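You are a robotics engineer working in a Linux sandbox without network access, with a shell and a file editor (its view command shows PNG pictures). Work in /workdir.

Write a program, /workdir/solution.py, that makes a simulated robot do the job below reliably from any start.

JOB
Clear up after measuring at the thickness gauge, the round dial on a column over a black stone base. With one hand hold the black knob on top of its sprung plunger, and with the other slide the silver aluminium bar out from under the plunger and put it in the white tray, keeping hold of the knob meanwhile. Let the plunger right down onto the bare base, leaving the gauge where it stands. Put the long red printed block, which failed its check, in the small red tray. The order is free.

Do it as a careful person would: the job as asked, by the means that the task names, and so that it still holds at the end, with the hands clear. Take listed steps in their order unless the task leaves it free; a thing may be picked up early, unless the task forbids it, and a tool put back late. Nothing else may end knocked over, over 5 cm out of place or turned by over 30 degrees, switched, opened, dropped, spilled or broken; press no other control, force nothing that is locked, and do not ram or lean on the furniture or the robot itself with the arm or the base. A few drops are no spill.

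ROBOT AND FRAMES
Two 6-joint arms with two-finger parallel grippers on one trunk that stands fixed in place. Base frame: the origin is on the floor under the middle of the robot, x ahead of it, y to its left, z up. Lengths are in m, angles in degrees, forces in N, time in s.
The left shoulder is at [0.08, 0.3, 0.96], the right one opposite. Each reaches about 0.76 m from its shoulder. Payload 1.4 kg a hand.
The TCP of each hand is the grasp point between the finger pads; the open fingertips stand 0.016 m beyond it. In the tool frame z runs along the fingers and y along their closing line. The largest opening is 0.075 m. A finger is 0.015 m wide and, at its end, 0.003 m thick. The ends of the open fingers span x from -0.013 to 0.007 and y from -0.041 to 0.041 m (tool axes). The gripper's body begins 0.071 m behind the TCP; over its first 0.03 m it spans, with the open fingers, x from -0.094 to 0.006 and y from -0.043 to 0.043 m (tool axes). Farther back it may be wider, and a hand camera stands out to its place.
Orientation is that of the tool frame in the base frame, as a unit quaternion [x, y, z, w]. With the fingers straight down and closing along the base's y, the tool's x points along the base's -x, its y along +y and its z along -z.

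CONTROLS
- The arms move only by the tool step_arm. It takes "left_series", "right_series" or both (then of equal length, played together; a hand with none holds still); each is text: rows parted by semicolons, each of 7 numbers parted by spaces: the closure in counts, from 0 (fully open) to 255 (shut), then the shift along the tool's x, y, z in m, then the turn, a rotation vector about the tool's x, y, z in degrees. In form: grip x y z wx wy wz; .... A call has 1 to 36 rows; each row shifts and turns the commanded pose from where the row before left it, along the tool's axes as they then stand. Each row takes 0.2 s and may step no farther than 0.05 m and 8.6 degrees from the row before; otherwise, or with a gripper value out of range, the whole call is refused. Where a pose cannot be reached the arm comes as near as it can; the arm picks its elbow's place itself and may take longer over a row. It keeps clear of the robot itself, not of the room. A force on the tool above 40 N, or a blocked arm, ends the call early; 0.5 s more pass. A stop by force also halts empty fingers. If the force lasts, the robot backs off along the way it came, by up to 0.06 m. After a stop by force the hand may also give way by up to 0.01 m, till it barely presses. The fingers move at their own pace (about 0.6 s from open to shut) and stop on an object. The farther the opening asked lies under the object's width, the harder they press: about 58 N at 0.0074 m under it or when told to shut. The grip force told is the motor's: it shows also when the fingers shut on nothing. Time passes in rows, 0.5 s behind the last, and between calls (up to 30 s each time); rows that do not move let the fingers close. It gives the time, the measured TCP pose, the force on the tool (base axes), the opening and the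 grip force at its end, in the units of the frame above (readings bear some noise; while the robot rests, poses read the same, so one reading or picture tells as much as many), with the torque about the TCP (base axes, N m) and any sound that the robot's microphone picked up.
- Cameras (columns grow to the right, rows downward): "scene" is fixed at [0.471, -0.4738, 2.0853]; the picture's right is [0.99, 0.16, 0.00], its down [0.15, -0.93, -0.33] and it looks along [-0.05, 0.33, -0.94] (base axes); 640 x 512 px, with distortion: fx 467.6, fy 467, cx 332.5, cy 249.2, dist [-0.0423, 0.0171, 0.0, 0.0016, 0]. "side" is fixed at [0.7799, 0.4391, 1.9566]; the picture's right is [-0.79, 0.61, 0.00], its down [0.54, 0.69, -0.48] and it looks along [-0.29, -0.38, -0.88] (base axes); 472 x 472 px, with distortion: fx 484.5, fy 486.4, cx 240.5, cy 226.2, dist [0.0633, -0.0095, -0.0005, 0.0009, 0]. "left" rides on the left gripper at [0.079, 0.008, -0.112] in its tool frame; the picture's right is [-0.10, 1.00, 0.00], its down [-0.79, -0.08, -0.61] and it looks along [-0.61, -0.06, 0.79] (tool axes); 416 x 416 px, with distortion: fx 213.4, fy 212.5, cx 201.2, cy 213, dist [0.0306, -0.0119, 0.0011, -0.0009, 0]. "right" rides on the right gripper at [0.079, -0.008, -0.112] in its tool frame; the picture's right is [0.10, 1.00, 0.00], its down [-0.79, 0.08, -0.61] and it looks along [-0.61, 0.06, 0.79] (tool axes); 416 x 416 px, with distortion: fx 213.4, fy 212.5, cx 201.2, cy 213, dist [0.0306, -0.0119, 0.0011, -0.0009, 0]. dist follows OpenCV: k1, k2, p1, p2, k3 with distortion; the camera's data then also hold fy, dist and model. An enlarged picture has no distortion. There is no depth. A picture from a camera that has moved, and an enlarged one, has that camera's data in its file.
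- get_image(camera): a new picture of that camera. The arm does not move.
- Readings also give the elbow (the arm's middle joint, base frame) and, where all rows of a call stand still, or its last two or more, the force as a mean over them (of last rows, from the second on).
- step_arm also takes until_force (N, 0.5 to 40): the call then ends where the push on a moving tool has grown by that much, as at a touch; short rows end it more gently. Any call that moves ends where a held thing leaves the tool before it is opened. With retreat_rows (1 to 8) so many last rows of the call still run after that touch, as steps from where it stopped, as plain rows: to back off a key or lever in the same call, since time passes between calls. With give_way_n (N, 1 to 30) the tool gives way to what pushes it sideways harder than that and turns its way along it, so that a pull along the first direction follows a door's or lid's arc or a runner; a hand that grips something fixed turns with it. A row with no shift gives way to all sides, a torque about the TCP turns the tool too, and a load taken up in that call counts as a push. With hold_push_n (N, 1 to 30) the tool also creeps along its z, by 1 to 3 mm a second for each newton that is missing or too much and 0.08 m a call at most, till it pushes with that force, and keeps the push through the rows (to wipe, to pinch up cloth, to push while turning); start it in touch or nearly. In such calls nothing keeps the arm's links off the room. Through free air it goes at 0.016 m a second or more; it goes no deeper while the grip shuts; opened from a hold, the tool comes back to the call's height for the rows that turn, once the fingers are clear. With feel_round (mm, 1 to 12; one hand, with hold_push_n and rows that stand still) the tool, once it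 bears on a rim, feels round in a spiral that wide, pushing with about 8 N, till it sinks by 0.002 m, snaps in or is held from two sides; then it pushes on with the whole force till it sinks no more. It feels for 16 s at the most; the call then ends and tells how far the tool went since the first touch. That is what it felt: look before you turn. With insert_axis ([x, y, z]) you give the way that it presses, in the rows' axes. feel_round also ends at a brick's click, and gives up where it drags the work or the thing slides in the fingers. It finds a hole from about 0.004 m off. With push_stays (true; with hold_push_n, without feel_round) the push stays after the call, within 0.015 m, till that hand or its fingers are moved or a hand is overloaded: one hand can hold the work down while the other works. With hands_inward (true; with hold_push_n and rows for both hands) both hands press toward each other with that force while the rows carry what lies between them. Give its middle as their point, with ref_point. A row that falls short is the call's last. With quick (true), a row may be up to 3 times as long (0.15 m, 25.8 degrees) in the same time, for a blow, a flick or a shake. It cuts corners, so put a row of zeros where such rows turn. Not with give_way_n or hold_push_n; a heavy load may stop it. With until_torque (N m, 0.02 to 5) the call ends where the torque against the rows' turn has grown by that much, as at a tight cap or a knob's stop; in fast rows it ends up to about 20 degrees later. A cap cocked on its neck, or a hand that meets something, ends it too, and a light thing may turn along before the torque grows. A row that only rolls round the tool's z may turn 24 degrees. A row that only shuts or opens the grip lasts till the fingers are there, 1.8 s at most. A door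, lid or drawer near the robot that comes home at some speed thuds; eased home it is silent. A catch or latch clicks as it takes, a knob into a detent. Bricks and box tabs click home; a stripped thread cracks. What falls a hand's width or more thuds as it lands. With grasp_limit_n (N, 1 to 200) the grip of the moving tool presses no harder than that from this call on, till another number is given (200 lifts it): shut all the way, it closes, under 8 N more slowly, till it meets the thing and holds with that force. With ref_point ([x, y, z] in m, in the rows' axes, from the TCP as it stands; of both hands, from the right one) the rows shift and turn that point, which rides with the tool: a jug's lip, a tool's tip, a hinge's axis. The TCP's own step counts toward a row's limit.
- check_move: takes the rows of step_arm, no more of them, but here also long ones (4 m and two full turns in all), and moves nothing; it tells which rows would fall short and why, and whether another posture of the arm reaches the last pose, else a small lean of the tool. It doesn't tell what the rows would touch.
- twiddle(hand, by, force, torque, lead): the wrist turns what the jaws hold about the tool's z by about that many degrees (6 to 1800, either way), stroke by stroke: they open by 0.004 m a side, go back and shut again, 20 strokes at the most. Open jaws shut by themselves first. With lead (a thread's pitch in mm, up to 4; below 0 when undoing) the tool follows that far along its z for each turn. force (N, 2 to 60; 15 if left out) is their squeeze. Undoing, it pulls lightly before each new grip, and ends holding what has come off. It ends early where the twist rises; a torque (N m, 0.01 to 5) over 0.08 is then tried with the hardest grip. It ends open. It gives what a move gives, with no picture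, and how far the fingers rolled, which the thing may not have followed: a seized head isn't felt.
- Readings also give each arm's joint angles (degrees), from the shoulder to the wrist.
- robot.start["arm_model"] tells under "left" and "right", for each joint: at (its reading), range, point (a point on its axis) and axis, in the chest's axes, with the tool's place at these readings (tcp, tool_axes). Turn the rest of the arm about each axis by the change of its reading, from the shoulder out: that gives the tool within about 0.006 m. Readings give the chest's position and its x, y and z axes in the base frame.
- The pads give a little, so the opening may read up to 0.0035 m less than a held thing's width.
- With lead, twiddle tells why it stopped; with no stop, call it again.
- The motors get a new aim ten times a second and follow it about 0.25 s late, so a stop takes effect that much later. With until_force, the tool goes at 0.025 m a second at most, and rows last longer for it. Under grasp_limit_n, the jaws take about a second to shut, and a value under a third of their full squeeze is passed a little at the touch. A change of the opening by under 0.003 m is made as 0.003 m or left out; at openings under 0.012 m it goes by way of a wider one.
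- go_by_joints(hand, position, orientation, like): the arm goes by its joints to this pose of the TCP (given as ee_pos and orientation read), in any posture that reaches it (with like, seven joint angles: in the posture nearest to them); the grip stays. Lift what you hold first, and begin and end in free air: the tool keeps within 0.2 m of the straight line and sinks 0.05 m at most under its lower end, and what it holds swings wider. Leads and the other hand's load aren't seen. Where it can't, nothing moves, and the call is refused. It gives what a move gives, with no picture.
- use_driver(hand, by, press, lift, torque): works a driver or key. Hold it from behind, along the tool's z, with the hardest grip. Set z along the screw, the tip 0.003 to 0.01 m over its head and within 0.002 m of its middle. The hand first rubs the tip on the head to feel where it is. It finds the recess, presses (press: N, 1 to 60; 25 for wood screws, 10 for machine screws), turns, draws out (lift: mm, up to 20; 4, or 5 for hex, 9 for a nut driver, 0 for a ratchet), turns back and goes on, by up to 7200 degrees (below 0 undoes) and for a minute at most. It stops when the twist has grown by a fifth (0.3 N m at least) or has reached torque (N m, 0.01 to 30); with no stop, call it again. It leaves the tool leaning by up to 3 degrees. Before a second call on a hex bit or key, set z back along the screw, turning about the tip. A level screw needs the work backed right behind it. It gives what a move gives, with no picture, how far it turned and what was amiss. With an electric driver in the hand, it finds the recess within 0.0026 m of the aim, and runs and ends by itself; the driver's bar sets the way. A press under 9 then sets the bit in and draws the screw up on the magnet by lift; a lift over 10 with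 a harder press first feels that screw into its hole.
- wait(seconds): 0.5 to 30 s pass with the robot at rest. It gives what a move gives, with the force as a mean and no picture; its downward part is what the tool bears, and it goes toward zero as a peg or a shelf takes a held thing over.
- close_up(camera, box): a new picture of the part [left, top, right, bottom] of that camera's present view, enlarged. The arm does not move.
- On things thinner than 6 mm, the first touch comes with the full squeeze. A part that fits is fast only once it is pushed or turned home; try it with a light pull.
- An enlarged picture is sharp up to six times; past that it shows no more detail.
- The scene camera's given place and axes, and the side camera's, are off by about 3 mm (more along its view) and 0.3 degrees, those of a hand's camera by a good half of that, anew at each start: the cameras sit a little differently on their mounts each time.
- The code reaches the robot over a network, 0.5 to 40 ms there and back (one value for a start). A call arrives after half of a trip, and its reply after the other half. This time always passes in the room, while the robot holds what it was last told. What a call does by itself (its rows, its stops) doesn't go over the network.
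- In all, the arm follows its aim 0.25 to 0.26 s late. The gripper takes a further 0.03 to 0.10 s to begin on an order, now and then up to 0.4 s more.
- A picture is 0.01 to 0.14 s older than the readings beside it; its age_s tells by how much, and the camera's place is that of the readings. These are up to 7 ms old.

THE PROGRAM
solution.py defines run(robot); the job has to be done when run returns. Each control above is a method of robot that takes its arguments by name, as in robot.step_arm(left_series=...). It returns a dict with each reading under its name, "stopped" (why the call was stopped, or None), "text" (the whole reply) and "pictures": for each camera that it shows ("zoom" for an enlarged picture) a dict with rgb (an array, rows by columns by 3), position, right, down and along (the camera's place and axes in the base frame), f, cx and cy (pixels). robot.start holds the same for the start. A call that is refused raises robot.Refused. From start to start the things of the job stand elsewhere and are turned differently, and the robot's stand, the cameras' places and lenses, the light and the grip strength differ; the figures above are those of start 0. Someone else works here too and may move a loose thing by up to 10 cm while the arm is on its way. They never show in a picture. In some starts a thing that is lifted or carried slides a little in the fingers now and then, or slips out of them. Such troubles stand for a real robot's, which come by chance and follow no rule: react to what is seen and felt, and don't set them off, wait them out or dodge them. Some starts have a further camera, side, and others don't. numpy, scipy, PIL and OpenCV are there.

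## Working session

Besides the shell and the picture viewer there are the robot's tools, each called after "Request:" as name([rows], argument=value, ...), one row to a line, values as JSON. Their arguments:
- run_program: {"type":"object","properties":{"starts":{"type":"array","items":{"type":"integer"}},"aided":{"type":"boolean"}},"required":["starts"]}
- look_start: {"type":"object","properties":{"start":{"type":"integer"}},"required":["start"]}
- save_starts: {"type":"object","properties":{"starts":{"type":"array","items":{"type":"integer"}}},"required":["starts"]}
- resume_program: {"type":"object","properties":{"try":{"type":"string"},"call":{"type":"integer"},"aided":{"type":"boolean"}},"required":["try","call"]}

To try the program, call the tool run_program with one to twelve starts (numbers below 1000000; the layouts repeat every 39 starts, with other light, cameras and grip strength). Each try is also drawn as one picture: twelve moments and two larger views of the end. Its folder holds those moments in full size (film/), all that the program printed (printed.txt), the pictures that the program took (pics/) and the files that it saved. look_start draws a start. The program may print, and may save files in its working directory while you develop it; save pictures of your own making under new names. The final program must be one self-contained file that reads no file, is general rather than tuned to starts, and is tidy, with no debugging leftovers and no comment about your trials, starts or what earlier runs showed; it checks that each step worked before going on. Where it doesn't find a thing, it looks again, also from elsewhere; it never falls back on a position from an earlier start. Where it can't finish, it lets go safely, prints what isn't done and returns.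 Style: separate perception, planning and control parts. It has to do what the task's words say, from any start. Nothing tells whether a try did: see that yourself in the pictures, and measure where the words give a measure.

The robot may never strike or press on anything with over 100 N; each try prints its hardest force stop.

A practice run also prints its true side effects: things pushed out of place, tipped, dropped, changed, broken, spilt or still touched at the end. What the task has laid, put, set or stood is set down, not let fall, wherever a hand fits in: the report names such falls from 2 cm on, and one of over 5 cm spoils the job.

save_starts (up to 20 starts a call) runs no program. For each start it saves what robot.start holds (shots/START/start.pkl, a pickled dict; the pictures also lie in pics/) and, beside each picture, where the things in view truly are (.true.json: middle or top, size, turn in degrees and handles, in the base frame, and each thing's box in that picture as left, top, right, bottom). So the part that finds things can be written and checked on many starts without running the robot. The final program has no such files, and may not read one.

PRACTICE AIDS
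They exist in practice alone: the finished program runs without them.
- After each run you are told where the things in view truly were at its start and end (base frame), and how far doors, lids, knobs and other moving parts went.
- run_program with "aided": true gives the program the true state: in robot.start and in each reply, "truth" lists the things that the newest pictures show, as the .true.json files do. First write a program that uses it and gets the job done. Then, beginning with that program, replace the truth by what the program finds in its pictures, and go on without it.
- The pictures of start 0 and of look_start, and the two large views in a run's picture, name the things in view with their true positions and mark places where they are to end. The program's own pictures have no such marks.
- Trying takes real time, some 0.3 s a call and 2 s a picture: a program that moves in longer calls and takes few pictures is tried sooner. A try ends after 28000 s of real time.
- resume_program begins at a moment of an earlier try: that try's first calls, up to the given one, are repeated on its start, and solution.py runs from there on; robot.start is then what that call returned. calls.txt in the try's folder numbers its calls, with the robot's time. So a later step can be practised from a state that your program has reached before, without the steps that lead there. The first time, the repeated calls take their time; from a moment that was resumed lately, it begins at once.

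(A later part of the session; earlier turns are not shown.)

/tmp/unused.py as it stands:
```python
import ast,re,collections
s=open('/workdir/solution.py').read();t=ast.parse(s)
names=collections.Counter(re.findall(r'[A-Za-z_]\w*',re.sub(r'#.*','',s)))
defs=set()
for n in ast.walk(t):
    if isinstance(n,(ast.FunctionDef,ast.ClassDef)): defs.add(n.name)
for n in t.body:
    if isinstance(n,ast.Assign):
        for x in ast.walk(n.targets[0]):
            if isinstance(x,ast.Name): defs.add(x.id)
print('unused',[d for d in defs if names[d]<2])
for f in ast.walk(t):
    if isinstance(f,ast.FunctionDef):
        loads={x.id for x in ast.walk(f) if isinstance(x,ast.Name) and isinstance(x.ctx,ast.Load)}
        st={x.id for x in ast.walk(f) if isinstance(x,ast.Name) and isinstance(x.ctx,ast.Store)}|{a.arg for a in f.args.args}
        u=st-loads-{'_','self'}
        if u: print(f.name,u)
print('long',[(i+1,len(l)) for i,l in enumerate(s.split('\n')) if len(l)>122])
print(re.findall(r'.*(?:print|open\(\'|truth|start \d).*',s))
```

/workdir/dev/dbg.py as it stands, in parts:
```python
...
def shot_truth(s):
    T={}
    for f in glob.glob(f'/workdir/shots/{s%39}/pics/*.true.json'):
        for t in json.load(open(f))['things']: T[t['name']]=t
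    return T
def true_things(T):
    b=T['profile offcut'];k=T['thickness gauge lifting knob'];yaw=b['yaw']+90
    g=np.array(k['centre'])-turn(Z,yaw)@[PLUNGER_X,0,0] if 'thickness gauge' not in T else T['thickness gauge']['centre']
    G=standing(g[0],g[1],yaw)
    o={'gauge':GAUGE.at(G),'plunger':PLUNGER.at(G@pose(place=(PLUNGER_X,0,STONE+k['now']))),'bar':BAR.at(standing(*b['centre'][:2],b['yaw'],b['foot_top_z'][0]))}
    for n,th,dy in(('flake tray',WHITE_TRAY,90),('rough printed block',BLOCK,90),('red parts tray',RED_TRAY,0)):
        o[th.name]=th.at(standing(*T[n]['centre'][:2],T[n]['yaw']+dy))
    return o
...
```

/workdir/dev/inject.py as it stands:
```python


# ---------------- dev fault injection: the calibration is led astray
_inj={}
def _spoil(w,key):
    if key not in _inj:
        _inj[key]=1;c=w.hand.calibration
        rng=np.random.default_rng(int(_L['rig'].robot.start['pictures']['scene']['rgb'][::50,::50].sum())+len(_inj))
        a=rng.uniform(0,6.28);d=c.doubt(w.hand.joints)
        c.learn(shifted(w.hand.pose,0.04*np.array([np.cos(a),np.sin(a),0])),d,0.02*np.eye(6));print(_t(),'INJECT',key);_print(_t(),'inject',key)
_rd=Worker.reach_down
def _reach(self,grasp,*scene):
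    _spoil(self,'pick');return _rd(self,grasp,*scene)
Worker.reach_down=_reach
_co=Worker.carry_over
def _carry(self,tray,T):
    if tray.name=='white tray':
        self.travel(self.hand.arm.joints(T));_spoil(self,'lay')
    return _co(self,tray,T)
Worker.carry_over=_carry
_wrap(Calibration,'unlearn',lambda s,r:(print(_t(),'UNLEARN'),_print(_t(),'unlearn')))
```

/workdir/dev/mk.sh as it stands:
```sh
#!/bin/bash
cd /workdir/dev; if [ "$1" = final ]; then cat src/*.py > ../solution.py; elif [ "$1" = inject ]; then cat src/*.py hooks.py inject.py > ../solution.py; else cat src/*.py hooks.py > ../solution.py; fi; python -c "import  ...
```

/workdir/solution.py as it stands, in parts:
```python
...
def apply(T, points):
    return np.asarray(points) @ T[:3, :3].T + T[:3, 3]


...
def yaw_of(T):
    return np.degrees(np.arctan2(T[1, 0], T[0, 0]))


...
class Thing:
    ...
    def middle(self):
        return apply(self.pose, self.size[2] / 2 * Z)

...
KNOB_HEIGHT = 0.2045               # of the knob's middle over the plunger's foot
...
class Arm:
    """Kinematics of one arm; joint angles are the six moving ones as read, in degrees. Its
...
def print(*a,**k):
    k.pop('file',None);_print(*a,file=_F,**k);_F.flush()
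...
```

```bash
cd /workdir/dev; export OMP_NUM_THREADS=1; ./mk.sh final; cp ../solution.py final_v24.py; rm -rf src_v24; cp -r src src_v24; python /tmp/unused.py; awk 'length>120' src/*.py; cat > m13.py <<'E'
from dbg import *
rows=[]
for s in range(39):
    th=true_things(shot_truth(s));L,R=Arm('left'),Arm('right')
    g=th['gauge'];k=apply(th['plunger'].pose,KNOB_HEIGHT*Z)
    ends=apply(th['bar'].pose,[(0.06,0,0.01),(-0.06,0,0.01)])
    d=lambda p,a:np.linalg.norm((p-a.root)[:2])
    rows.append((round(d(k,L),3),s,g.middle[:2].round(3),round(yaw_of(g.pose)),'bar end L %.3f'%min(d(e,L) for e in ends),'wtray',th['white tray'].middle[:2].round(3),'L %.3f R %.3f'%(d(th['white tray'].middle,L),d(th['white tray'].middle,R)),'block',th['block'].middle[:2].round(3),'%.3f'%d(th['block'].middle,R),'rtray %.3f'%d(th['red tray'].middle,R)))
for r in sorted(rows,key=lambda r:-r[0])[:9]: print(*r)
E
PYTHONPATH=.:$PYTHONPATH python m13.py
```

```text
2883 ../solution.py
unused ['__getitem__']
own_edges {'eye'}
hides {'eye'}
own_edges {'eye'}
long []
['    """Whether the middle of a thing is over the footprint of another."""', '    """Poses on the bench at which the picture shows the thing\'s footprint at the given height."""', '            print(f"Not done: {what}, because {setback}.")']
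0.92 13 [ 0.679 -0.424] -45 bar end L 0.922 wtray [ 0.827 -0.245] L 0.941 R 0.769 block [ 0.41  -0.683] 0.519 rtray 0.665
0.859 17 [ 0.63 -0.37] 0 bar end L 0.809 wtray [ 0.656 -0.075] L 0.704 R 0.637 block [ 0.704 -0.662] 0.739 rtray 0.690
0.8 7 [ 0.53 -0.37] 0 bar end L 0.745 wtray [ 0.656 -0.219] L 0.790 R 0.601 block [ 0.665 -0.595] 0.673 rtray 0.681
0.788 4 [ 0.58 -0.32] 0 bar end L 0.738 wtray [ 0.699 -0.152] L 0.783 R 0.656 block [ 0.622 -0.587] 0.631 rtray 0.696
0.788 32 [ 0.58 -0.32] 0 bar end L 0.738 wtray [ 0.611 -0.04 ] L 0.647 R 0.609 block [ 0.554 -0.512] 0.538 rtray 0.718
0.777 10 [ 0.537 -0.354] -45 bar end L 0.774 wtray [ 0.774 -0.243] L 0.897 R 0.716 block [ 0.342 -0.53 ] 0.364 rtray 0.512
0.767 30 [ 0.608 -0.283] -45 bar end L 0.774 wtray [ 0.779 -0.093] L 0.819 R 0.748 block [ 0.528 -0.522] 0.518 rtray 0.410
0.583 38 [ 0.58 -0.02] 0 bar end L 0.552 wtray [0.665 0.287] L 0.605 R 0.843 block [ 0.722 -0.261] 0.663 rtray 0.637
0.557 1 [0.58 0.03] 0 bar end L 0.531 wtray [0.576 0.287] L 0.516 R 0.782 block [ 0.62  -0.092] 0.597 rtray 0.667
```

Request:
run_program(starts=[880,881,882,883,884,885,886,887,888,889])

```text
start 880: the program ran to its end; ended at 196 s after 164 calls; force stops 0; side effects: none; picture: runs/073_start880/film.png
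truly, at the start (base frame, m): thickness gauge lifting knob middle [0.547, 0.03, 1.087], slid to 0.0195 (shut 0.0, open 0.04); profile offcut middle [0.552, 0.04, 0.91], turned -90.0 degrees; flake tray middle [0.676, 0.372, 0.88], turned 118.0 degrees; rough printed block middle [0.562, -0.161, 0.872], turned 113.0 degrees; red parts tray middle [0.643, -0.415, 0.873], turned -54.0 degrees; thickness gauge zero button middle [0.53, 0.03, 1.003], slid to -0.0 (shut 0.0, open 0.003); thickness gauge middle [0.58, 0.03, 0.975], turned -90.0 degrees; assembly bench prints drawer middle [0.696, -0.42, 0.745], slid to 0.0 (shut 0.0, open 0.33); assembly bench fittings drawer middle [0.696, 0.13, 0.745], slid to 0.0 (shut 0.0, open 0.33); thickness gauge power switch middle [0.61, 0.03, 1.037], turned to -12.0 degrees (shut -12.0, open 12.0); printed gear middle [0.81, 0.32, 0.869], turned -90.0 degrees; battery cell middle [0.815, -0.41, 0.869], turned -90.0 degrees; ribbon roll middle [0.83, -0.29, 0.881], turned -90.0 degrees; printed knob middle [0.8, -0.12, 0.871], turned -90.0 degrees; ribbon roll middle [0.83, -0.2, 0.881], turned -90.0 degrees; printed housing middle [0.83, 0.41, 0.869], turned -90.0 degrees
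truly, at the end (base frame, m): thickness gauge lifting knob middle [0.547, 0.03, 1.067], slid to -0.0 (shut 0.0, open 0.04); profile offcut middle [0.678, 0.371, 0.874], turned -7.0 degrees; flake tray middle [0.676, 0.372, 0.88], turned 118.0 degrees; rough printed block middle [0.639, -0.414, 0.876], turned 38.0 degrees; red parts tray middle [0.638, -0.413, 0.873], turned -51.0 degrees
truly, parts that move: thickness gauge lifting knob slides from 0 (shut) to 40 (open) mm: 19.5 at the start, -0 to 34.4 on the way, -0 at the end; thickness gauge zero button slides from 0 (shut) to 3 (open) mm: -0 at the start, -0 to -0 on the way, -0 at the end; assembly bench prints drawer slides from 0 (shut) to 330 (open) mm: 0 at the start, 0 to 0 on the way, 0 at the end; assembly bench fittings drawer slides from 0 (shut) to 330 (open) mm: 0 at the start, 0 to 0 on the way, 0 at the end; thickness gauge power switch turns from -12 (shut) to 12 (open) degrees: -12 at the start, -12 to -12 on the way, -12 at the end; second printed roller bearing slides from 0 (shut) to 6 (open) mm: 0 at the start, 0 to 0 on the way, 0 at the end; first printed roller bearing slides from 0 (shut) to 6 (open) mm: 0 at the start, 0 to 0 on the way, 0 at the end; third printed roller bearing slides from 0 (shut) to 6 (open) mm: 0 at the start, 0 to 0 on the way, 0 at the end

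start 881: the program ran to its end; ended at 186 s after 162 calls; force stops 0; side effects: none; picture: runs/073_start881/film.png
truly, at the start (base frame, m): thickness gauge lifting knob middle [0.547, 0.03, 1.087], slid to 0.0195 (shut 0.0, open 0.04); profile offcut middle [0.552, 0.04, 0.91], turned -90.0 degrees; flake tray middle [0.641, 0.369, 0.88], turned -176.0 degrees; rough printed block middle [0.649, -0.214, 0.872], turned -66.0 degrees; red parts tray middle [0.701, -0.375, 0.873], turned 168.0 degrees; thickness gauge zero button middle [0.53, 0.03, 1.003], slid to -0.0 (shut 0.0, open 0.003); thickness gauge middle [0.58, 0.03, 0.975], turned -90.0 degrees; assembly bench prints drawer middle [0.696, -0.42, 0.745], slid to 0.0 (shut 0.0, open 0.33); assembly bench fittings drawer middle [0.696, 0.13, 0.745], slid to 0.0 (shut 0.0, open 0.33); thickness gauge power switch middle [0.61, 0.03, 1.037], turned to -12.0 degrees (shut -12.0, open 12.0); printed gear middle [0.81, 0.32, 0.869], turned -90.0 degrees; battery cell middle [0.815, -0.41, 0.869], turned -90.0 degrees; ribbon roll middle [0.83, -0.29, 0.881], turned -90.0 degrees; printed knob middle [0.8, -0.12, 0.871], turned -90.0 degrees; ribbon roll middle [0.83, -0.2, 0.881], turned -90.0 degrees; printed housing middle [0.83, 0.41, 0.869], turned -90.0 degrees
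truly, at the end (base frame, m): thickness gauge lifting knob middle [0.547, 0.03, 1.067], slid to -0.0 (shut 0.0, open 0.04); profile offcut middle [0.64, 0.373, 0.874], turned 55.0 degrees; flake tray middle [0.641, 0.369, 0.88], turned -176.0 degrees; rough printed block middle [0.694, -0.375, 0.876], turned -97.0 degrees; red parts tray middle [0.693, -0.374, 0.873], turned 171.0 degrees
truly, parts that move: thickness gauge lifting knob slides from 0 (shut) to 40 (open) mm: 19.5 at the start, 0 to 36.1 on the way, -0 at the end; thickness gauge zero button slides from 0 (shut) to 3 (open) mm: -0 at the start, -0 to -0 on the way, -0 at the end; assembly bench prints drawer slides from 0 (shut) to 330 (open) mm: 0 at the start, 0 to 0 on the way, 0 at the end; assembly bench fittings drawer slides from 0 (shut) to 330 (open) mm: 0 at the start, 0 to 0 on the way, 0 at the end; thickness gauge power switch turns from -12 (shut) to 12 (open) degrees: -12 at the start, -12 to -12 on the way, -12 at the end; tag printer print button slides from 0 (shut) to 3 (open) mm: -0 at the start, -0 to -0 on the way, -0 at the end; cell tester cradle spring contact slides from 0 (shut) to 5 (open) mm: -0 at the start, -0 to -0 on the way, -0 at the end; second printed roller bearing slides from 0 (shut) to 6 (open) mm: 0 at the start, 0 to 0 on the way, 0 at the end

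start 882: the program ran to its end; ended at 241 s after 188 calls; force stops 0; side effects: none; picture: runs/073_start882/film.png
truly, at the start (base frame, m): thickness gauge lifting knob middle [0.547, 0.03, 1.087], slid to 0.0195 (shut 0.0, open 0.04); profile offcut middle [0.552, 0.04, 0.91], turned -90.0 degrees; flake tray middle [0.619, 0.222, 0.88], turned 143.0 degrees; rough printed block middle [0.602, -0.155, 0.872], turned -86.0 degrees; red parts tray middle [0.659, -0.432, 0.873], turned 145.0 degrees; thickness gauge zero button middle [0.53, 0.03, 1.003], slid to -0.0 (shut 0.0, open 0.003); thickness gauge middle [0.58, 0.03, 0.975], turned -90.0 degrees; assembly bench prints drawer middle [0.696, -0.42, 0.745], slid to 0.0 (shut 0.0, open 0.33); assembly bench fittings drawer middle [0.696, 0.13, 0.745], slid to 0.0 (shut 0.0, open 0.33); thickness gauge power switch middle [0.61, 0.03, 1.037], turned to -12.0 degrees (shut -12.0, open 12.0); printed gear middle [0.81, 0.32, 0.869], turned -90.0 degrees; battery cell middle [0.815, -0.41, 0.869], turned -90.0 degrees; ribbon roll middle [0.83, -0.29, 0.881], turned -90.0 degrees; printed knob middle [0.8, -0.12, 0.871], turned -90.0 degrees; ribbon roll middle [0.83, -0.2, 0.881], turned -90.0 degrees; printed housing middle [0.83, 0.41, 0.869], turned -90.0 degrees
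truly, at the end (base frame, m): thickness gauge lifting knob middle [0.547, 0.03, 1.067], slid to -0.0 (shut 0.0, open 0.04); profile offcut middle [0.625, 0.222, 0.874], turned 16.0 degrees; flake tray middle [0.619, 0.222, 0.88], turned 143.0 degrees; rough printed block middle [0.654, -0.431, 0.876], turned -126.0 degrees; red parts tray middle [0.655, -0.43, 0.873], turned 146.0 degrees
truly, parts that move: thickness gauge lifting knob slides from 0 (shut) to 40 (open) mm: 19.5 at the start, -0 to 34.2 on the way, -0 at the end; thickness gauge zero button slides from 0 (shut) to 3 (open) mm: -0 at the start, -0 to -0 on the way, -0 at the end; assembly bench prints drawer slides from 0 (shut) to 330 (open) mm: 0 at the start, 0 to 0 on the way, 0 at the end; assembly bench fittings drawer slides from 0 (shut) to 330 (open) mm: 0 at the start, 0 to 0 on the way, 0 at the end; thickness gauge power switch turns from -12 (shut) to 12 (open) degrees: -12 at the start, -12 to -12 on the way, -12 at the end; cell tester cradle spring contact slides from 0 (shut) to 5 (open) mm: -0 at the start, -0 to -0 on the way, -0 at the end; tag printer power switch turns from -12 (shut) to 12 (open) degrees: -12 at the start, -12 to -12 on the way, -12 at the end; second printed roller bearing slides from 0 (shut) to 6 (open) mm: 0 at the start, 0 to 0 on the way, 0 at the end

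start 883: the program ran to its end; ended at 184 s after 149 calls; force stops 0; side effects: none; picture: runs/073_start883/film.png
truly, at the start (base frame, m): thickness gauge lifting knob middle [0.497, 0.03, 1.087], slid to 0.0195 (shut 0.0, open 0.04); profile offcut middle [0.502, 0.04, 0.91], turned -90.0 degrees; flake tray middle [0.542, 0.339, 0.88], turned 124.0 degrees; rough printed block middle [0.488, -0.167, 0.872], turned 157.0 degrees; red parts tray middle [0.64, -0.257, 0.873], turned -7.0 degrees; thickness gauge middle [0.53, 0.03, 0.975], turned -90.0 degrees; thickness gauge zero button middle [0.48, 0.03, 1.003], slid to -0.0 (shut 0.0, open 0.003); assembly bench prints drawer middle [0.646, -0.42, 0.745], slid to 0.0 (shut 0.0, open 0.33); assembly bench fittings drawer middle [0.646, 0.13, 0.745], slid to 0.0 (shut 0.0, open 0.33); thickness gauge power switch middle [0.56, 0.03, 1.037], turned to -12.0 degrees (shut -12.0, open 12.0); printed gear middle [0.76, 0.32, 0.869], turned -90.0 degrees; ribbon roll middle [0.78, -0.29, 0.881], turned -90.0 degrees; battery cell middle [0.765, -0.41, 0.869], turned -90.0 degrees; ribbon roll middle [0.78, -0.2, 0.881], turned -90.0 degrees; printed knob middle [0.75, -0.12, 0.871], turned -90.0 degrees; second printed housing brass insert middle [0.78, 0.41, 0.881], slid to 0.0 (shut 0.0, open 0.006)
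truly, at the end (base frame, m): thickness gauge lifting knob middle [0.497, 0.03, 1.067], slid to -0.0 (shut 0.0, open 0.04); profile offcut middle [0.543, 0.337, 0.874], turned -2.0 degrees; flake tray middle [0.542, 0.339, 0.88], turned 124.0 degrees; rough printed block middle [0.646, -0.257, 0.876], turned 83.0 degrees; red parts tray middle [0.646, -0.258, 0.873], turned -4.0 degrees; thickness gauge zero button middle [0.48, 0.03, 1.003], slid to -0.0 (shut 0.0, open 0.003); assembly bench prints drawer middle [0.646, -0.42, 0.745], slid to 0.0 (shut 0.0, open 0.33)
truly, parts that move: thickness gauge lifting knob slides from 0 (shut) to 40 (open) mm: 19.5 at the start, -0 to 31.9 on the way, -0 at the end; thickness gauge zero button slides from 0 (shut) to 3 (open) mm: -0 at the start, -0 to -0 on the way, -0 at the end; assembly bench prints drawer slides from 0 (shut) to 330 (open) mm: 0 at the start, 0 to 0 on the way, 0 at the end; assembly bench fittings drawer slides from 0 (shut) to 330 (open) mm: 0 at the start, 0 to 0 on the way, 0 at the end; thickness gauge power switch turns from -12 (shut) to 12 (open) degrees: -12 at the start, -12 to -12 on the way, -12 at the end; second printed housing brass insert slides from 0 (shut) to 6 (open) mm: 0 at the start, 0 to 0 on the way, 0 at the end; second printed roller bearing slides from 0 (shut) to 6 (open) mm: 0 at the start, 0 to 0 on the way, 0 at the end; first printed roller bearing slides from 0 (shut) to 6 (open) mm: 0 at the start, 0 to 0 on the way, 0 at the end

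start 884: the program ran to its end; ended at 216 s after 181 calls; force stops 0; side effects: none; picture: runs/073_start884/film.png
truly, at the start (base frame, m): thickness gauge lifting knob middle [0.497, -0.02, 1.087], slid to 0.0195 (shut 0.0, open 0.04); profile offcut middle [0.502, -0.01, 0.91], turned -90.0 degrees; flake tray middle [0.519, 0.282, 0.88], turned 152.0 degrees; rough printed block middle [0.581, -0.22, 0.872], turned -149.0 degrees; red parts tray middle [0.621, -0.398, 0.873], turned -16.0 degrees; thickness gauge middle [0.53, -0.02, 0.975], turned -90.0 degrees; thickness gauge zero button middle [0.48, -0.02, 1.003], slid to -0.0 (shut 0.0, open 0.003); assembly bench prints drawer middle [0.646, -0.47, 0.745], slid to 0.0 (shut 0.0, open 0.33); thickness gauge power switch middle [0.56, -0.02, 1.037], turned to -12.0 degrees (shut -12.0, open 12.0); assembly bench fittings drawer middle [0.646, 0.08, 0.745], slid to 0.0 (shut 0.0, open 0.33); printed gear middle [0.76, 0.27, 0.869], turned -90.0 degrees; printed knob middle [0.75, -0.17, 0.871], turned -90.0 degrees; ribbon roll middle [0.78, -0.34, 0.881], turned -90.0 degrees; ribbon roll middle [0.78, -0.25, 0.881], turned -90.0 degrees; printed housing middle [0.78, 0.36, 0.869], turned -90.0 degrees; battery cell middle [0.765, -0.46, 0.869], turned -90.0 degrees
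truly, at the end (base frame, m): thickness gauge lifting knob middle [0.497, -0.02, 1.067], slid to -0.0 (shut 0.0, open 0.04); profile offcut middle [0.521, 0.282, 0.874], turned 26.0 degrees; flake tray middle [0.519, 0.282, 0.88], turned 152.0 degrees; rough printed block middle [0.615, -0.397, 0.876], turned -104.0 degrees; red parts tray middle [0.614, -0.395, 0.873], turned -14.0 degrees; assembly bench prints drawer middle [0.646, -0.47, 0.745], slid to 0.0 (shut 0.0, open 0.33); thickness gauge zero button middle [0.48, -0.02, 1.003], slid to -0.0 (shut 0.0, open 0.003)
truly, parts that move: thickness gauge lifting knob slides from 0 (shut) to 40 (open) mm: 19.5 at the start, -0 to 29.9 on the way, -0 at the end; thickness gauge zero button slides from 0 (shut) to 3 (open) mm: -0 at the start, -0 to -0 on the way, -0 at the end; assembly bench prints drawer slides from 0 (shut) to 330 (open) mm: 0 at the start, 0 to 0 on the way, 0 at the end; thickness gauge power switch turns from -12 (shut) to 12 (open) degrees: -12 at the start, -12 to -12 on the way, -12 at the end; assembly bench fittings drawer slides from 0 (shut) to 330 (open) mm: 0 at the start, 0 to 0 on the way, 0 at the end; tag printer power switch turns from -12 (shut) to 12 (open) degrees: -12 at the start, -12 to -12 on the way, -12 at the end; cell tester cradle spring contact slides from 0 (shut) to 5 (open) mm: -0 at the start, -0 to -0 on the way, -0 at the end; second printed roller bearing slides from 0 (shut) to 6 (open) mm: 0 at the start, 0 to 0 on the way, 0 at the end

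start 885: the program ran to its end; ended at 193 s after 157 calls; force stops 0; side effects: none; picture: runs/073_start885/film.png
truly, at the start (base frame, m): thickness gauge lifting knob middle [0.547, 0.03, 1.087], slid to 0.0195 (shut 0.0, open 0.04); profile offcut middle [0.552, 0.04, 0.91], turned -90.0 degrees; flake tray middle [0.616, 0.287, 0.88], turned 130.0 degrees; rough printed block middle [0.591, -0.23, 0.872], turned -77.0 degrees; red parts tray middle [0.672, -0.434, 0.873], turned 124.0 degrees; thickness gauge zero button middle [0.53, 0.03, 1.003], slid to -0.0 (shut 0.0, open 0.003); thickness gauge middle [0.58, 0.03, 0.975], turned -90.0 degrees; assembly bench prints drawer middle [0.696, -0.42, 0.745], slid to 0.0 (shut 0.0, open 0.33); assembly bench fittings drawer middle [0.696, 0.13, 0.745], slid to 0.0 (shut 0.0, open 0.33); thickness gauge power switch middle [0.61, 0.03, 1.037], turned to -12.0 degrees (shut -12.0, open 12.0); printed gear middle [0.81, 0.32, 0.869], turned -90.0 degrees; battery cell middle [0.815, -0.41, 0.869], turned -90.0 degrees; ribbon roll middle [0.83, -0.29, 0.881], turned -90.0 degrees; printed knob middle [0.8, -0.12, 0.871], turned -90.0 degrees; ribbon roll middle [0.83, -0.2, 0.881], turned -90.0 degrees; printed housing middle [0.83, 0.41, 0.869], turned -90.0 degrees
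truly, at the end (base frame, m): thickness gauge lifting knob middle [0.547, 0.03, 1.067], slid to -0.0 (shut 0.0, open 0.04); profile offcut middle [0.619, 0.288, 0.874], turned 6.0 degrees; flake tray middle [0.616, 0.287, 0.88], turned 130.0 degrees; rough printed block middle [0.667, -0.438, 0.876], turned -146.0 degrees; red parts tray middle [0.667, -0.436, 0.873], turned 125.0 degrees
truly, parts that move: thickness gauge lifting knob slides from 0 (shut) to 40 (open) mm: 19.5 at the start, -0 to 30 on the way, -0 at the end; thickness gauge zero button slides from 0 (shut) to 3 (open) mm: -0 at the start, -0 to -0 on the way, -0 at the end; assembly bench prints drawer slides from 0 (shut) to 330 (open) mm: 0 at the start, 0 to 0 on the way, 0 at the end; assembly bench fittings drawer slides from 0 (shut) to 330 (open) mm: 0 at the start, 0 to 0 on the way, 0 at the end; thickness gauge power switch turns from -12 (shut) to 12 (open) degrees: -12 at the start, -12 to -12 on the way, -12 at the end; cell tester cradle spring contact slides from 0 (shut) to 5 (open) mm: -0 at the start, -0 to -0 on the way, -0 at the end; second printed roller bearing slides from 0 (shut) to 6 (open) mm: 0 at the start, 0 to 0 on the way, 0 at the end; first printed roller bearing slides from 0 (shut) to 6 (open) mm: 0 at the start, 0 to 0 on the way, 0 at the end

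start 886: the program ran to its end; ended at 185 s after 172 calls; force stops 0; side effects: none; picture: runs/073_start886/film.png
truly, at the start (base frame, m): thickness gauge lifting knob middle [0.497, -0.02, 1.087], slid to 0.0195 (shut 0.0, open 0.04); profile offcut middle [0.502, -0.01, 0.91], turned -90.0 degrees; flake tray middle [0.579, 0.306, 0.88], turned -98.0 degrees; rough printed block middle [0.549, -0.224, 0.872], turned -166.0 degrees; red parts tray middle [0.611, -0.419, 0.873], turned -96.0 degrees; thickness gauge middle [0.53, -0.02, 0.975], turned -90.0 degrees; thickness gauge zero button middle [0.48, -0.02, 1.003], slid to -0.0 (shut 0.0, open 0.003); assembly bench prints drawer middle [0.646, -0.47, 0.745], slid to 0.0 (shut 0.0, open 0.33); thickness gauge power switch middle [0.56, -0.02, 1.037], turned to -12.0 degrees (shut -12.0, open 12.0); assembly bench fittings drawer middle [0.646, 0.08, 0.745], slid to 0.0 (shut 0.0, open 0.33); printed gear middle [0.76, 0.27, 0.869], turned -90.0 degrees; printed knob middle [0.75, -0.17, 0.871], turned -90.0 degrees; ribbon roll middle [0.78, -0.34, 0.881], turned -90.0 degrees; ribbon roll middle [0.78, -0.25, 0.881], turned -90.0 degrees; printed housing middle [0.78, 0.36, 0.869], turned -90.0 degrees; battery cell middle [0.765, -0.46, 0.869], turned -90.0 degrees
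truly, at the end (base frame, m): thickness gauge lifting knob middle [0.497, -0.02, 1.067], slid to -0.0 (shut 0.0, open 0.04); profile offcut middle [0.582, 0.309, 0.874], turned 28.0 degrees; flake tray middle [0.579, 0.306, 0.88], turned -98.0 degrees; rough printed block middle [0.609, -0.421, 0.876], turned 175.0 degrees; red parts tray middle [0.61, -0.42, 0.873], turned -95.0 degrees; assembly bench prints drawer middle [0.646, -0.47, 0.745], slid to 0.0 (shut 0.0, open 0.33)
truly, parts that move: thickness gauge lifting knob slides from 0 (shut) to 40 (open) mm: 19.5 at the start, -0 to 28.7 on the way, -0 at the end; thickness gauge zero button slides from 0 (shut) to 3 (open) mm: -0 at the start, -0 to -0 on the way, -0 at the end; assembly bench prints drawer slides from 0 (shut) to 330 (open) mm: 0 at the start, 0 to 0 on the way, 0 at the end; thickness gauge power switch turns from -12 (shut) to 12 (open) degrees: -12 at the start, -12 to -12 on the way, -12 at the end; assembly bench fittings drawer slides from 0 (shut) to 330 (open) mm: 0 at the start, 0 to 0 on the way, 0 at the end; cell tester cradle spring contact slides from 0 (shut) to 5 (open) mm: -0 at the start, -0 to -0 on the way, -0 at the end; second printed roller bearing slides from 0 (shut) to 6 (open) mm: 0 at the start, 0 to 0 on the way, 0 at the end; first printed roller bearing slides from 0 (shut) to 6 (open) mm: 0 at the start, 0 to 0 on the way, 0 at the end

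start 887: the program ran to its end; ended at 214 s after 175 calls; force stops 0; side effects: none; picture: runs/073_start887/film.png
truly, at the start (base frame, m): thickness gauge lifting knob middle [0.497, 0.08, 1.087], slid to 0.0195 (shut 0.0, open 0.04); profile offcut middle [0.502, 0.09, 0.91], turned -90.0 degrees; flake tray middle [0.659, 0.249, 0.88], turned -61.0 degrees; rough printed block middle [0.57, -0.141, 0.872], turned -102.0 degrees; red parts tray middle [0.607, -0.349, 0.873], turned 172.0 degrees; thickness gauge middle [0.53, 0.08, 0.975], turned -90.0 degrees; thickness gauge zero button middle [0.48, 0.08, 1.003], slid to -0.0 (shut 0.0, open 0.003); assembly bench prints drawer middle [0.646, -0.37, 0.745], slid to 0.0 (shut 0.0, open 0.33); assembly bench fittings drawer middle [0.646, 0.18, 0.745], slid to 0.0 (shut 0.0, open 0.33); thickness gauge power switch middle [0.56, 0.08, 1.037], turned to -12.0 degrees (shut -12.0, open 12.0); printed gear middle [0.76, 0.37, 0.869], turned -90.0 degrees; battery cell middle [0.765, -0.36, 0.869], turned -90.0 degrees; ribbon roll middle [0.78, -0.24, 0.881], turned -90.0 degrees; first printed roller bearing middle [0.79, 0.28, 0.879], slid to 0.0 (shut 0.0, open 0.006); printed roller middle [0.79, 0.28, 0.868], turned -90.0 degrees; printed bracket middle [0.75, 0.12, 0.877], turned -90.0 degrees
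truly, at the end (base frame, m): thickness gauge lifting knob middle [0.497, 0.08, 1.067], slid to -0.0 (shut 0.0, open 0.04); profile offcut middle [0.662, 0.251, 0.874], turned -6.0 degrees; flake tray middle [0.659, 0.249, 0.88], turned -61.0 degrees; rough printed block middle [0.608, -0.349, 0.876], turned -96.0 degrees; red parts tray middle [0.61, -0.35, 0.873], turned 174.0 degrees; thickness gauge zero button middle [0.48, 0.08, 1.003], slid to -0.0 (shut 0.0, open 0.003); thickness gauge middle [0.53, 0.08, 0.975], turned -90.0 degrees; thickness gauge power switch middle [0.56, 0.08, 1.037], turned to -12.0 degrees (shut -12.0, open 12.0); assembly bench prints drawer middle [0.646, -0.37, 0.745], slid to 0.0 (shut 0.0, open 0.33)
truly, parts that move: thickness gauge lifting knob slides from 0 (shut) to 40 (open) mm: 19.5 at the start, -0 to 31 on the way, -0 at the end; thickness gauge zero button slides from 0 (shut) to 3 (open) mm: -0 at the start, -0 to -0 on the way, -0 at the end; assembly bench prints drawer slides from 0 (shut) to 330 (open) mm: 0 at the start, 0 to 0 on the way, 0 at the end; assembly bench fittings drawer slides from 0 (shut) to 330 (open) mm: 0 at the start, 0 to 0 on the way, 0 at the end; thickness gauge power switch turns from -12 (shut) to 12 (open) degrees: -12 at the start, -12 to -12 on the way, -12 at the end; first printed roller bearing slides from 0 (shut) to 6 (open) mm: 0 at the start, 0 to 0 on the way, 0 at the end; tag printer power switch turns from -12 (shut) to 12 (open) degrees: -12 at the start, -12 to -12 on the way, -12 at the end; second printed roller bearing slides from 0 (shut) to 6 (open) mm: 0 at the start, 0 to 0 on the way, 0 at the end

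start 888: the program ran to its end; ended at 343 s after 222 calls; force stops 0; side effects: none; picture: runs/073_start888/film.png
truly, at the start (base frame, m): thickness gauge lifting knob middle [0.585, -0.26, 1.087], slid to 0.0195 (shut 0.0, open 0.04); profile offcut middle [0.596, -0.257, 0.91], turned -135.0 degrees; flake tray middle [0.779, -0.093, 0.88], turned 83.0 degrees; rough printed block middle [0.528, -0.522, 0.872], turned 133.0 degrees; red parts tray middle [0.31, -0.625, 0.873], turned 171.0 degrees; thickness gauge middle [0.608, -0.283, 0.975], turned -135.0 degrees; thickness gauge zero button middle [0.573, -0.248, 1.003], slid to -0.0 (shut 0.0, open 0.003); thickness gauge power switch middle [0.629, -0.304, 1.037], turned to -12.0 degrees (shut -12.0, open 12.0); printed knob middle [0.658, -0.544, 0.871], turned -135.0 degrees; assembly bench fittings drawer middle [0.761, -0.294, 0.745], slid to 0.0 (shut 0.0, open 0.33); ribbon roll middle [0.622, -0.622, 0.881], turned -135.0 degrees; assembly bench prints drawer middle [0.372, -0.683, 0.745], slid to 0.0 (shut 0.0, open 0.33); printed bracket middle [0.792, -0.41, 0.877], turned -135.0 degrees; layer-shifted test cube middle [0.749, -0.525, 0.87], turned -126.0 degrees; ribbon roll middle [0.559, -0.686, 0.881], turned -135.0 degrees; unfinished test cube middle [0.728, -0.573, 0.867], turned -117.0 degrees
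truly, at the end (base frame, m): thickness gauge lifting knob middle [0.586, -0.26, 1.067], slid to -0.0 (shut 0.0, open 0.04); profile offcut middle [0.786, -0.09, 0.874], turned -161.0 degrees; flake tray middle [0.783, -0.09, 0.88], turned 82.0 degrees; rough printed block middle [0.31, -0.623, 0.876], turned 84.0 degrees; red parts tray middle [0.31, -0.625, 0.873], turned 172.0 degrees; thickness gauge zero button middle [0.574, -0.249, 1.003], slid to -0.0 (shut 0.0, open 0.003); thickness gauge power switch middle [0.63, -0.305, 1.037], turned to -12.0 degrees (shut -12.0, open 12.0); thickness gauge middle [0.609, -0.284, 0.975], turned -135.0 degrees; assembly bench prints drawer middle [0.372, -0.683, 0.745], slid to 0.0 (shut 0.0, open 0.33); ribbon roll middle [0.559, -0.686, 0.881], turned -135.0 degrees; battery cell middle [0.463, -0.76, 0.869], turned -135.0 degrees; ribbon roll middle [0.622, -0.622, 0.881], turned -135.0 degrees; printed knob middle [0.658, -0.544, 0.871], turned -135.0 degrees; battery cell middle [0.4, -0.824, 0.869], turned -135.0 degrees; battery cell middle [0.502, -0.799, 0.869], turned -135.0 degrees
truly, parts that move: thickness gauge lifting knob slides from 0 (shut) to 40 (open) mm: 19.5 at the start, -0 to 28.3 on the way, -0 at the end; thickness gauge zero button slides from 0 (shut) to 3 (open) mm: -0 at the start, -0 to -0 on the way, -0 at the end; thickness gauge power switch turns from -12 (shut) to 12 (open) degrees: -12 at the start, -12 to -12 on the way, -12 at the end; assembly bench fittings drawer slides from 0 (shut) to 330 (open) mm: 0 at the start, 0 to 0 on the way, 0 at the end; assembly bench prints drawer slides from 0 (shut) to 330 (open) mm: 0 at the start, 0 to 0 on the way, 0 at the end; tag printer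 print button slides from 0 (shut) to 3 (open) mm: -0 at the start, -0 to -0 on the way, -0 at the end; second printed roller bearing slides from 0 (shut) to 6 (open) mm: 0 at the start, 0 to 0 on the way, 0 at the end; first printed roller bearing slides from 0 (shut) to 6 (open) mm: 0 at the start, 0 to 0 on the way, 0 at the end

start 889: the program ran to its end; ended at 181 s after 150 calls; force stops 0; side effects: none; picture: runs/073_start889/film.png
truly, at the start (base frame, m): thickness gauge lifting knob middle [0.497, 0.03, 1.087], slid to 0.0195 (shut 0.0, open 0.04); profile offcut middle [0.502, 0.04, 0.91], turned -90.0 degrees; flake tray middle [0.544, 0.303, 0.88], turned -75.0 degrees; rough printed block middle [0.483, -0.323, 0.872], turned -166.0 degrees; red parts tray middle [0.606, -0.314, 0.873], turned -168.0 degrees; thickness gauge middle [0.53, 0.03, 0.975], turned -90.0 degrees; assembly bench prints drawer middle [0.646, -0.42, 0.745], slid to 0.0 (shut 0.0, open 0.33); assembly bench fittings drawer middle [0.646, 0.13, 0.745], slid to 0.0 (shut 0.0, open 0.33); thickness gauge power switch middle [0.56, 0.03, 1.037], turned to -12.0 degrees (shut -12.0, open 12.0); printed gear middle [0.76, 0.32, 0.869], turned -90.0 degrees; ribbon roll middle [0.78, -0.29, 0.881], turned -90.0 degrees; battery cell middle [0.765, -0.41, 0.869], turned -90.0 degrees; ribbon roll middle [0.78, -0.2, 0.881], turned -90.0 degrees; printed knob middle [0.75, -0.12, 0.871], turned -90.0 degrees; printed housing middle [0.78, 0.41, 0.869], turned -90.0 degrees; first printed roller bearing middle [0.79, 0.23, 0.879], slid to 0.0 (shut 0.0, open 0.006)
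truly, at the end (base frame, m): thickness gauge lifting knob middle [0.497, 0.03, 1.067], slid to -0.0 (shut 0.0, open 0.04); profile offcut middle [0.548, 0.303, 0.874], turned -21.0 degrees; flake tray middle [0.544, 0.303, 0.88], turned -75.0 degrees; rough printed block middle [0.606, -0.311, 0.876], turned -80.0 degrees; red parts tray middle [0.607, -0.314, 0.873], turned -170.0 degrees; thickness gauge zero button middle [0.48, 0.03, 1.003], slid to -0.0 (shut 0.0, open 0.003); assembly bench prints drawer middle [0.646, -0.42, 0.745], slid to 0.0 (shut 0.0, open 0.33)
truly, parts that move: thickness gauge lifting knob slides from 0 (shut) to 40 (open) mm: 19.5 at the start, 0 to 34.1 on the way, -0 at the end; assembly bench prints drawer slides from 0 (shut) to 330 (open) mm: 0 at the start, 0 to 0 on the way, 0 at the end; assembly bench fittings drawer slides from 0 (shut) to 330 (open) mm: 0 at the start, 0 to 0 on the way, 0 at the end; thickness gauge power switch turns from -12 (shut) to 12 (open) degrees: -12 at the start, -12 to -12 on the way, -12 at the end; first printed roller bearing slides from 0 (shut) to 6 (open) mm: 0 at the start, 0 to 0 on the way, 0 at the end; thickness gauge zero button slides from 0 (shut) to 3 (open) mm: -0 at the start, -0 to -0 on the way, -0 at the end; second printed roller bearing slides from 0 (shut) to 6 (open) mm: 0 at the start, 0 to 0 on the way, 0 at the end; third printed roller bearing slides from 0 (shut) to 6 (open) mm: 0 at the start, 0 to 0 on the way, 0 at the end
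```

View /workdir/runs/073_start888/film.png

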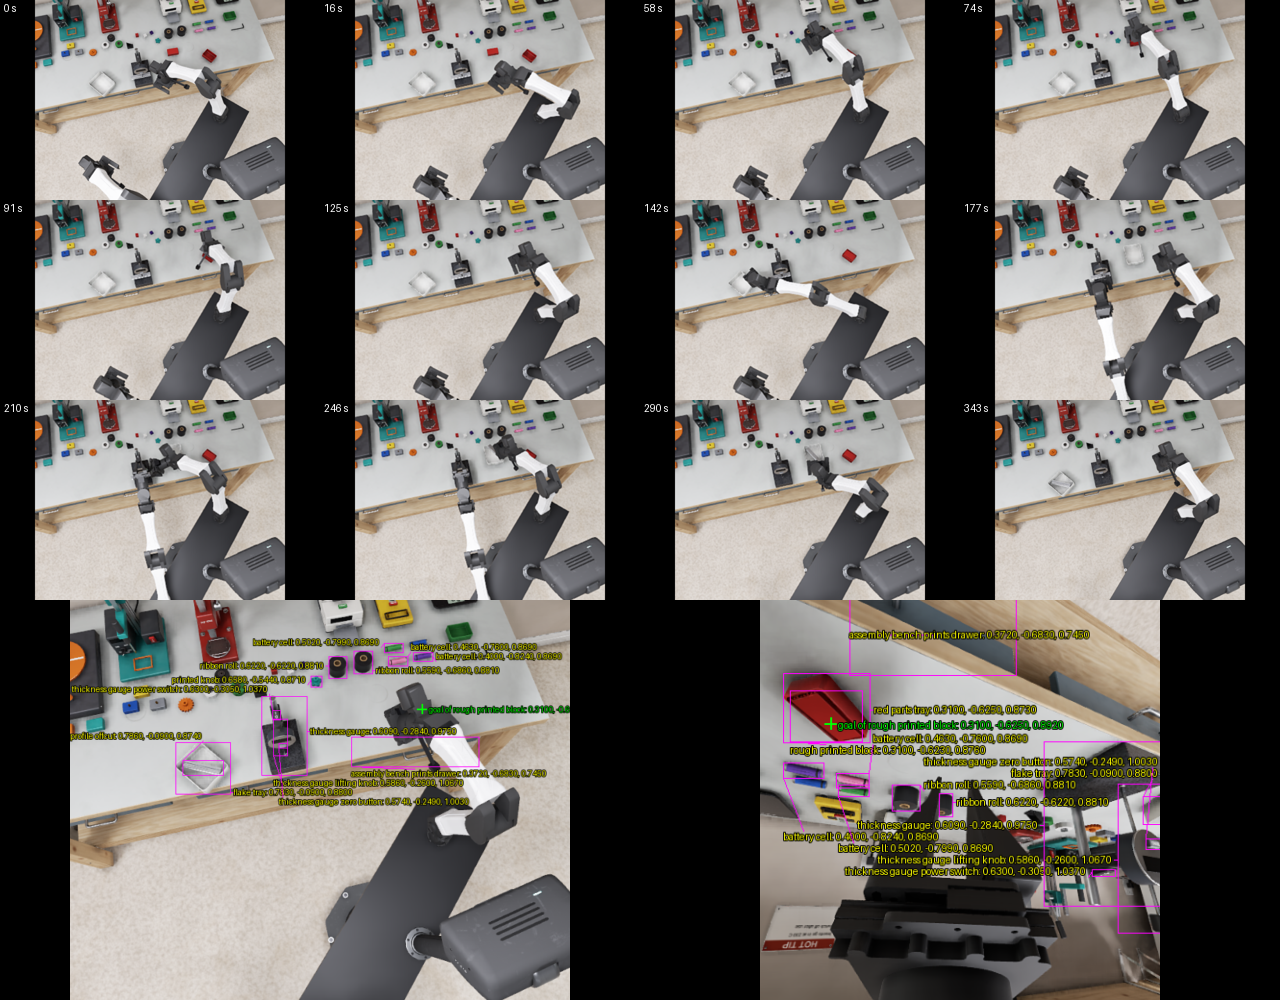

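```bash
cd /workdir; cat runs/073_*/printed.txt | wc; ls runs/073_start880 runs/073_start880/film; cmp solution.py dev/final_v24.py && echo same
```

```text
      0       0       0
runs/073_start880:
calls.txt
film
film.png
pics
printed.txt
solution.py

runs/073_start880/film:
00_0s.png
01_10s.png
02_27s.png
03_39s.png
04_50s.png
05_76s.png
06_92s.png
07_111s.png
08_124s.png
09_139s.png
10_177s.png
11_196s.png
same
```

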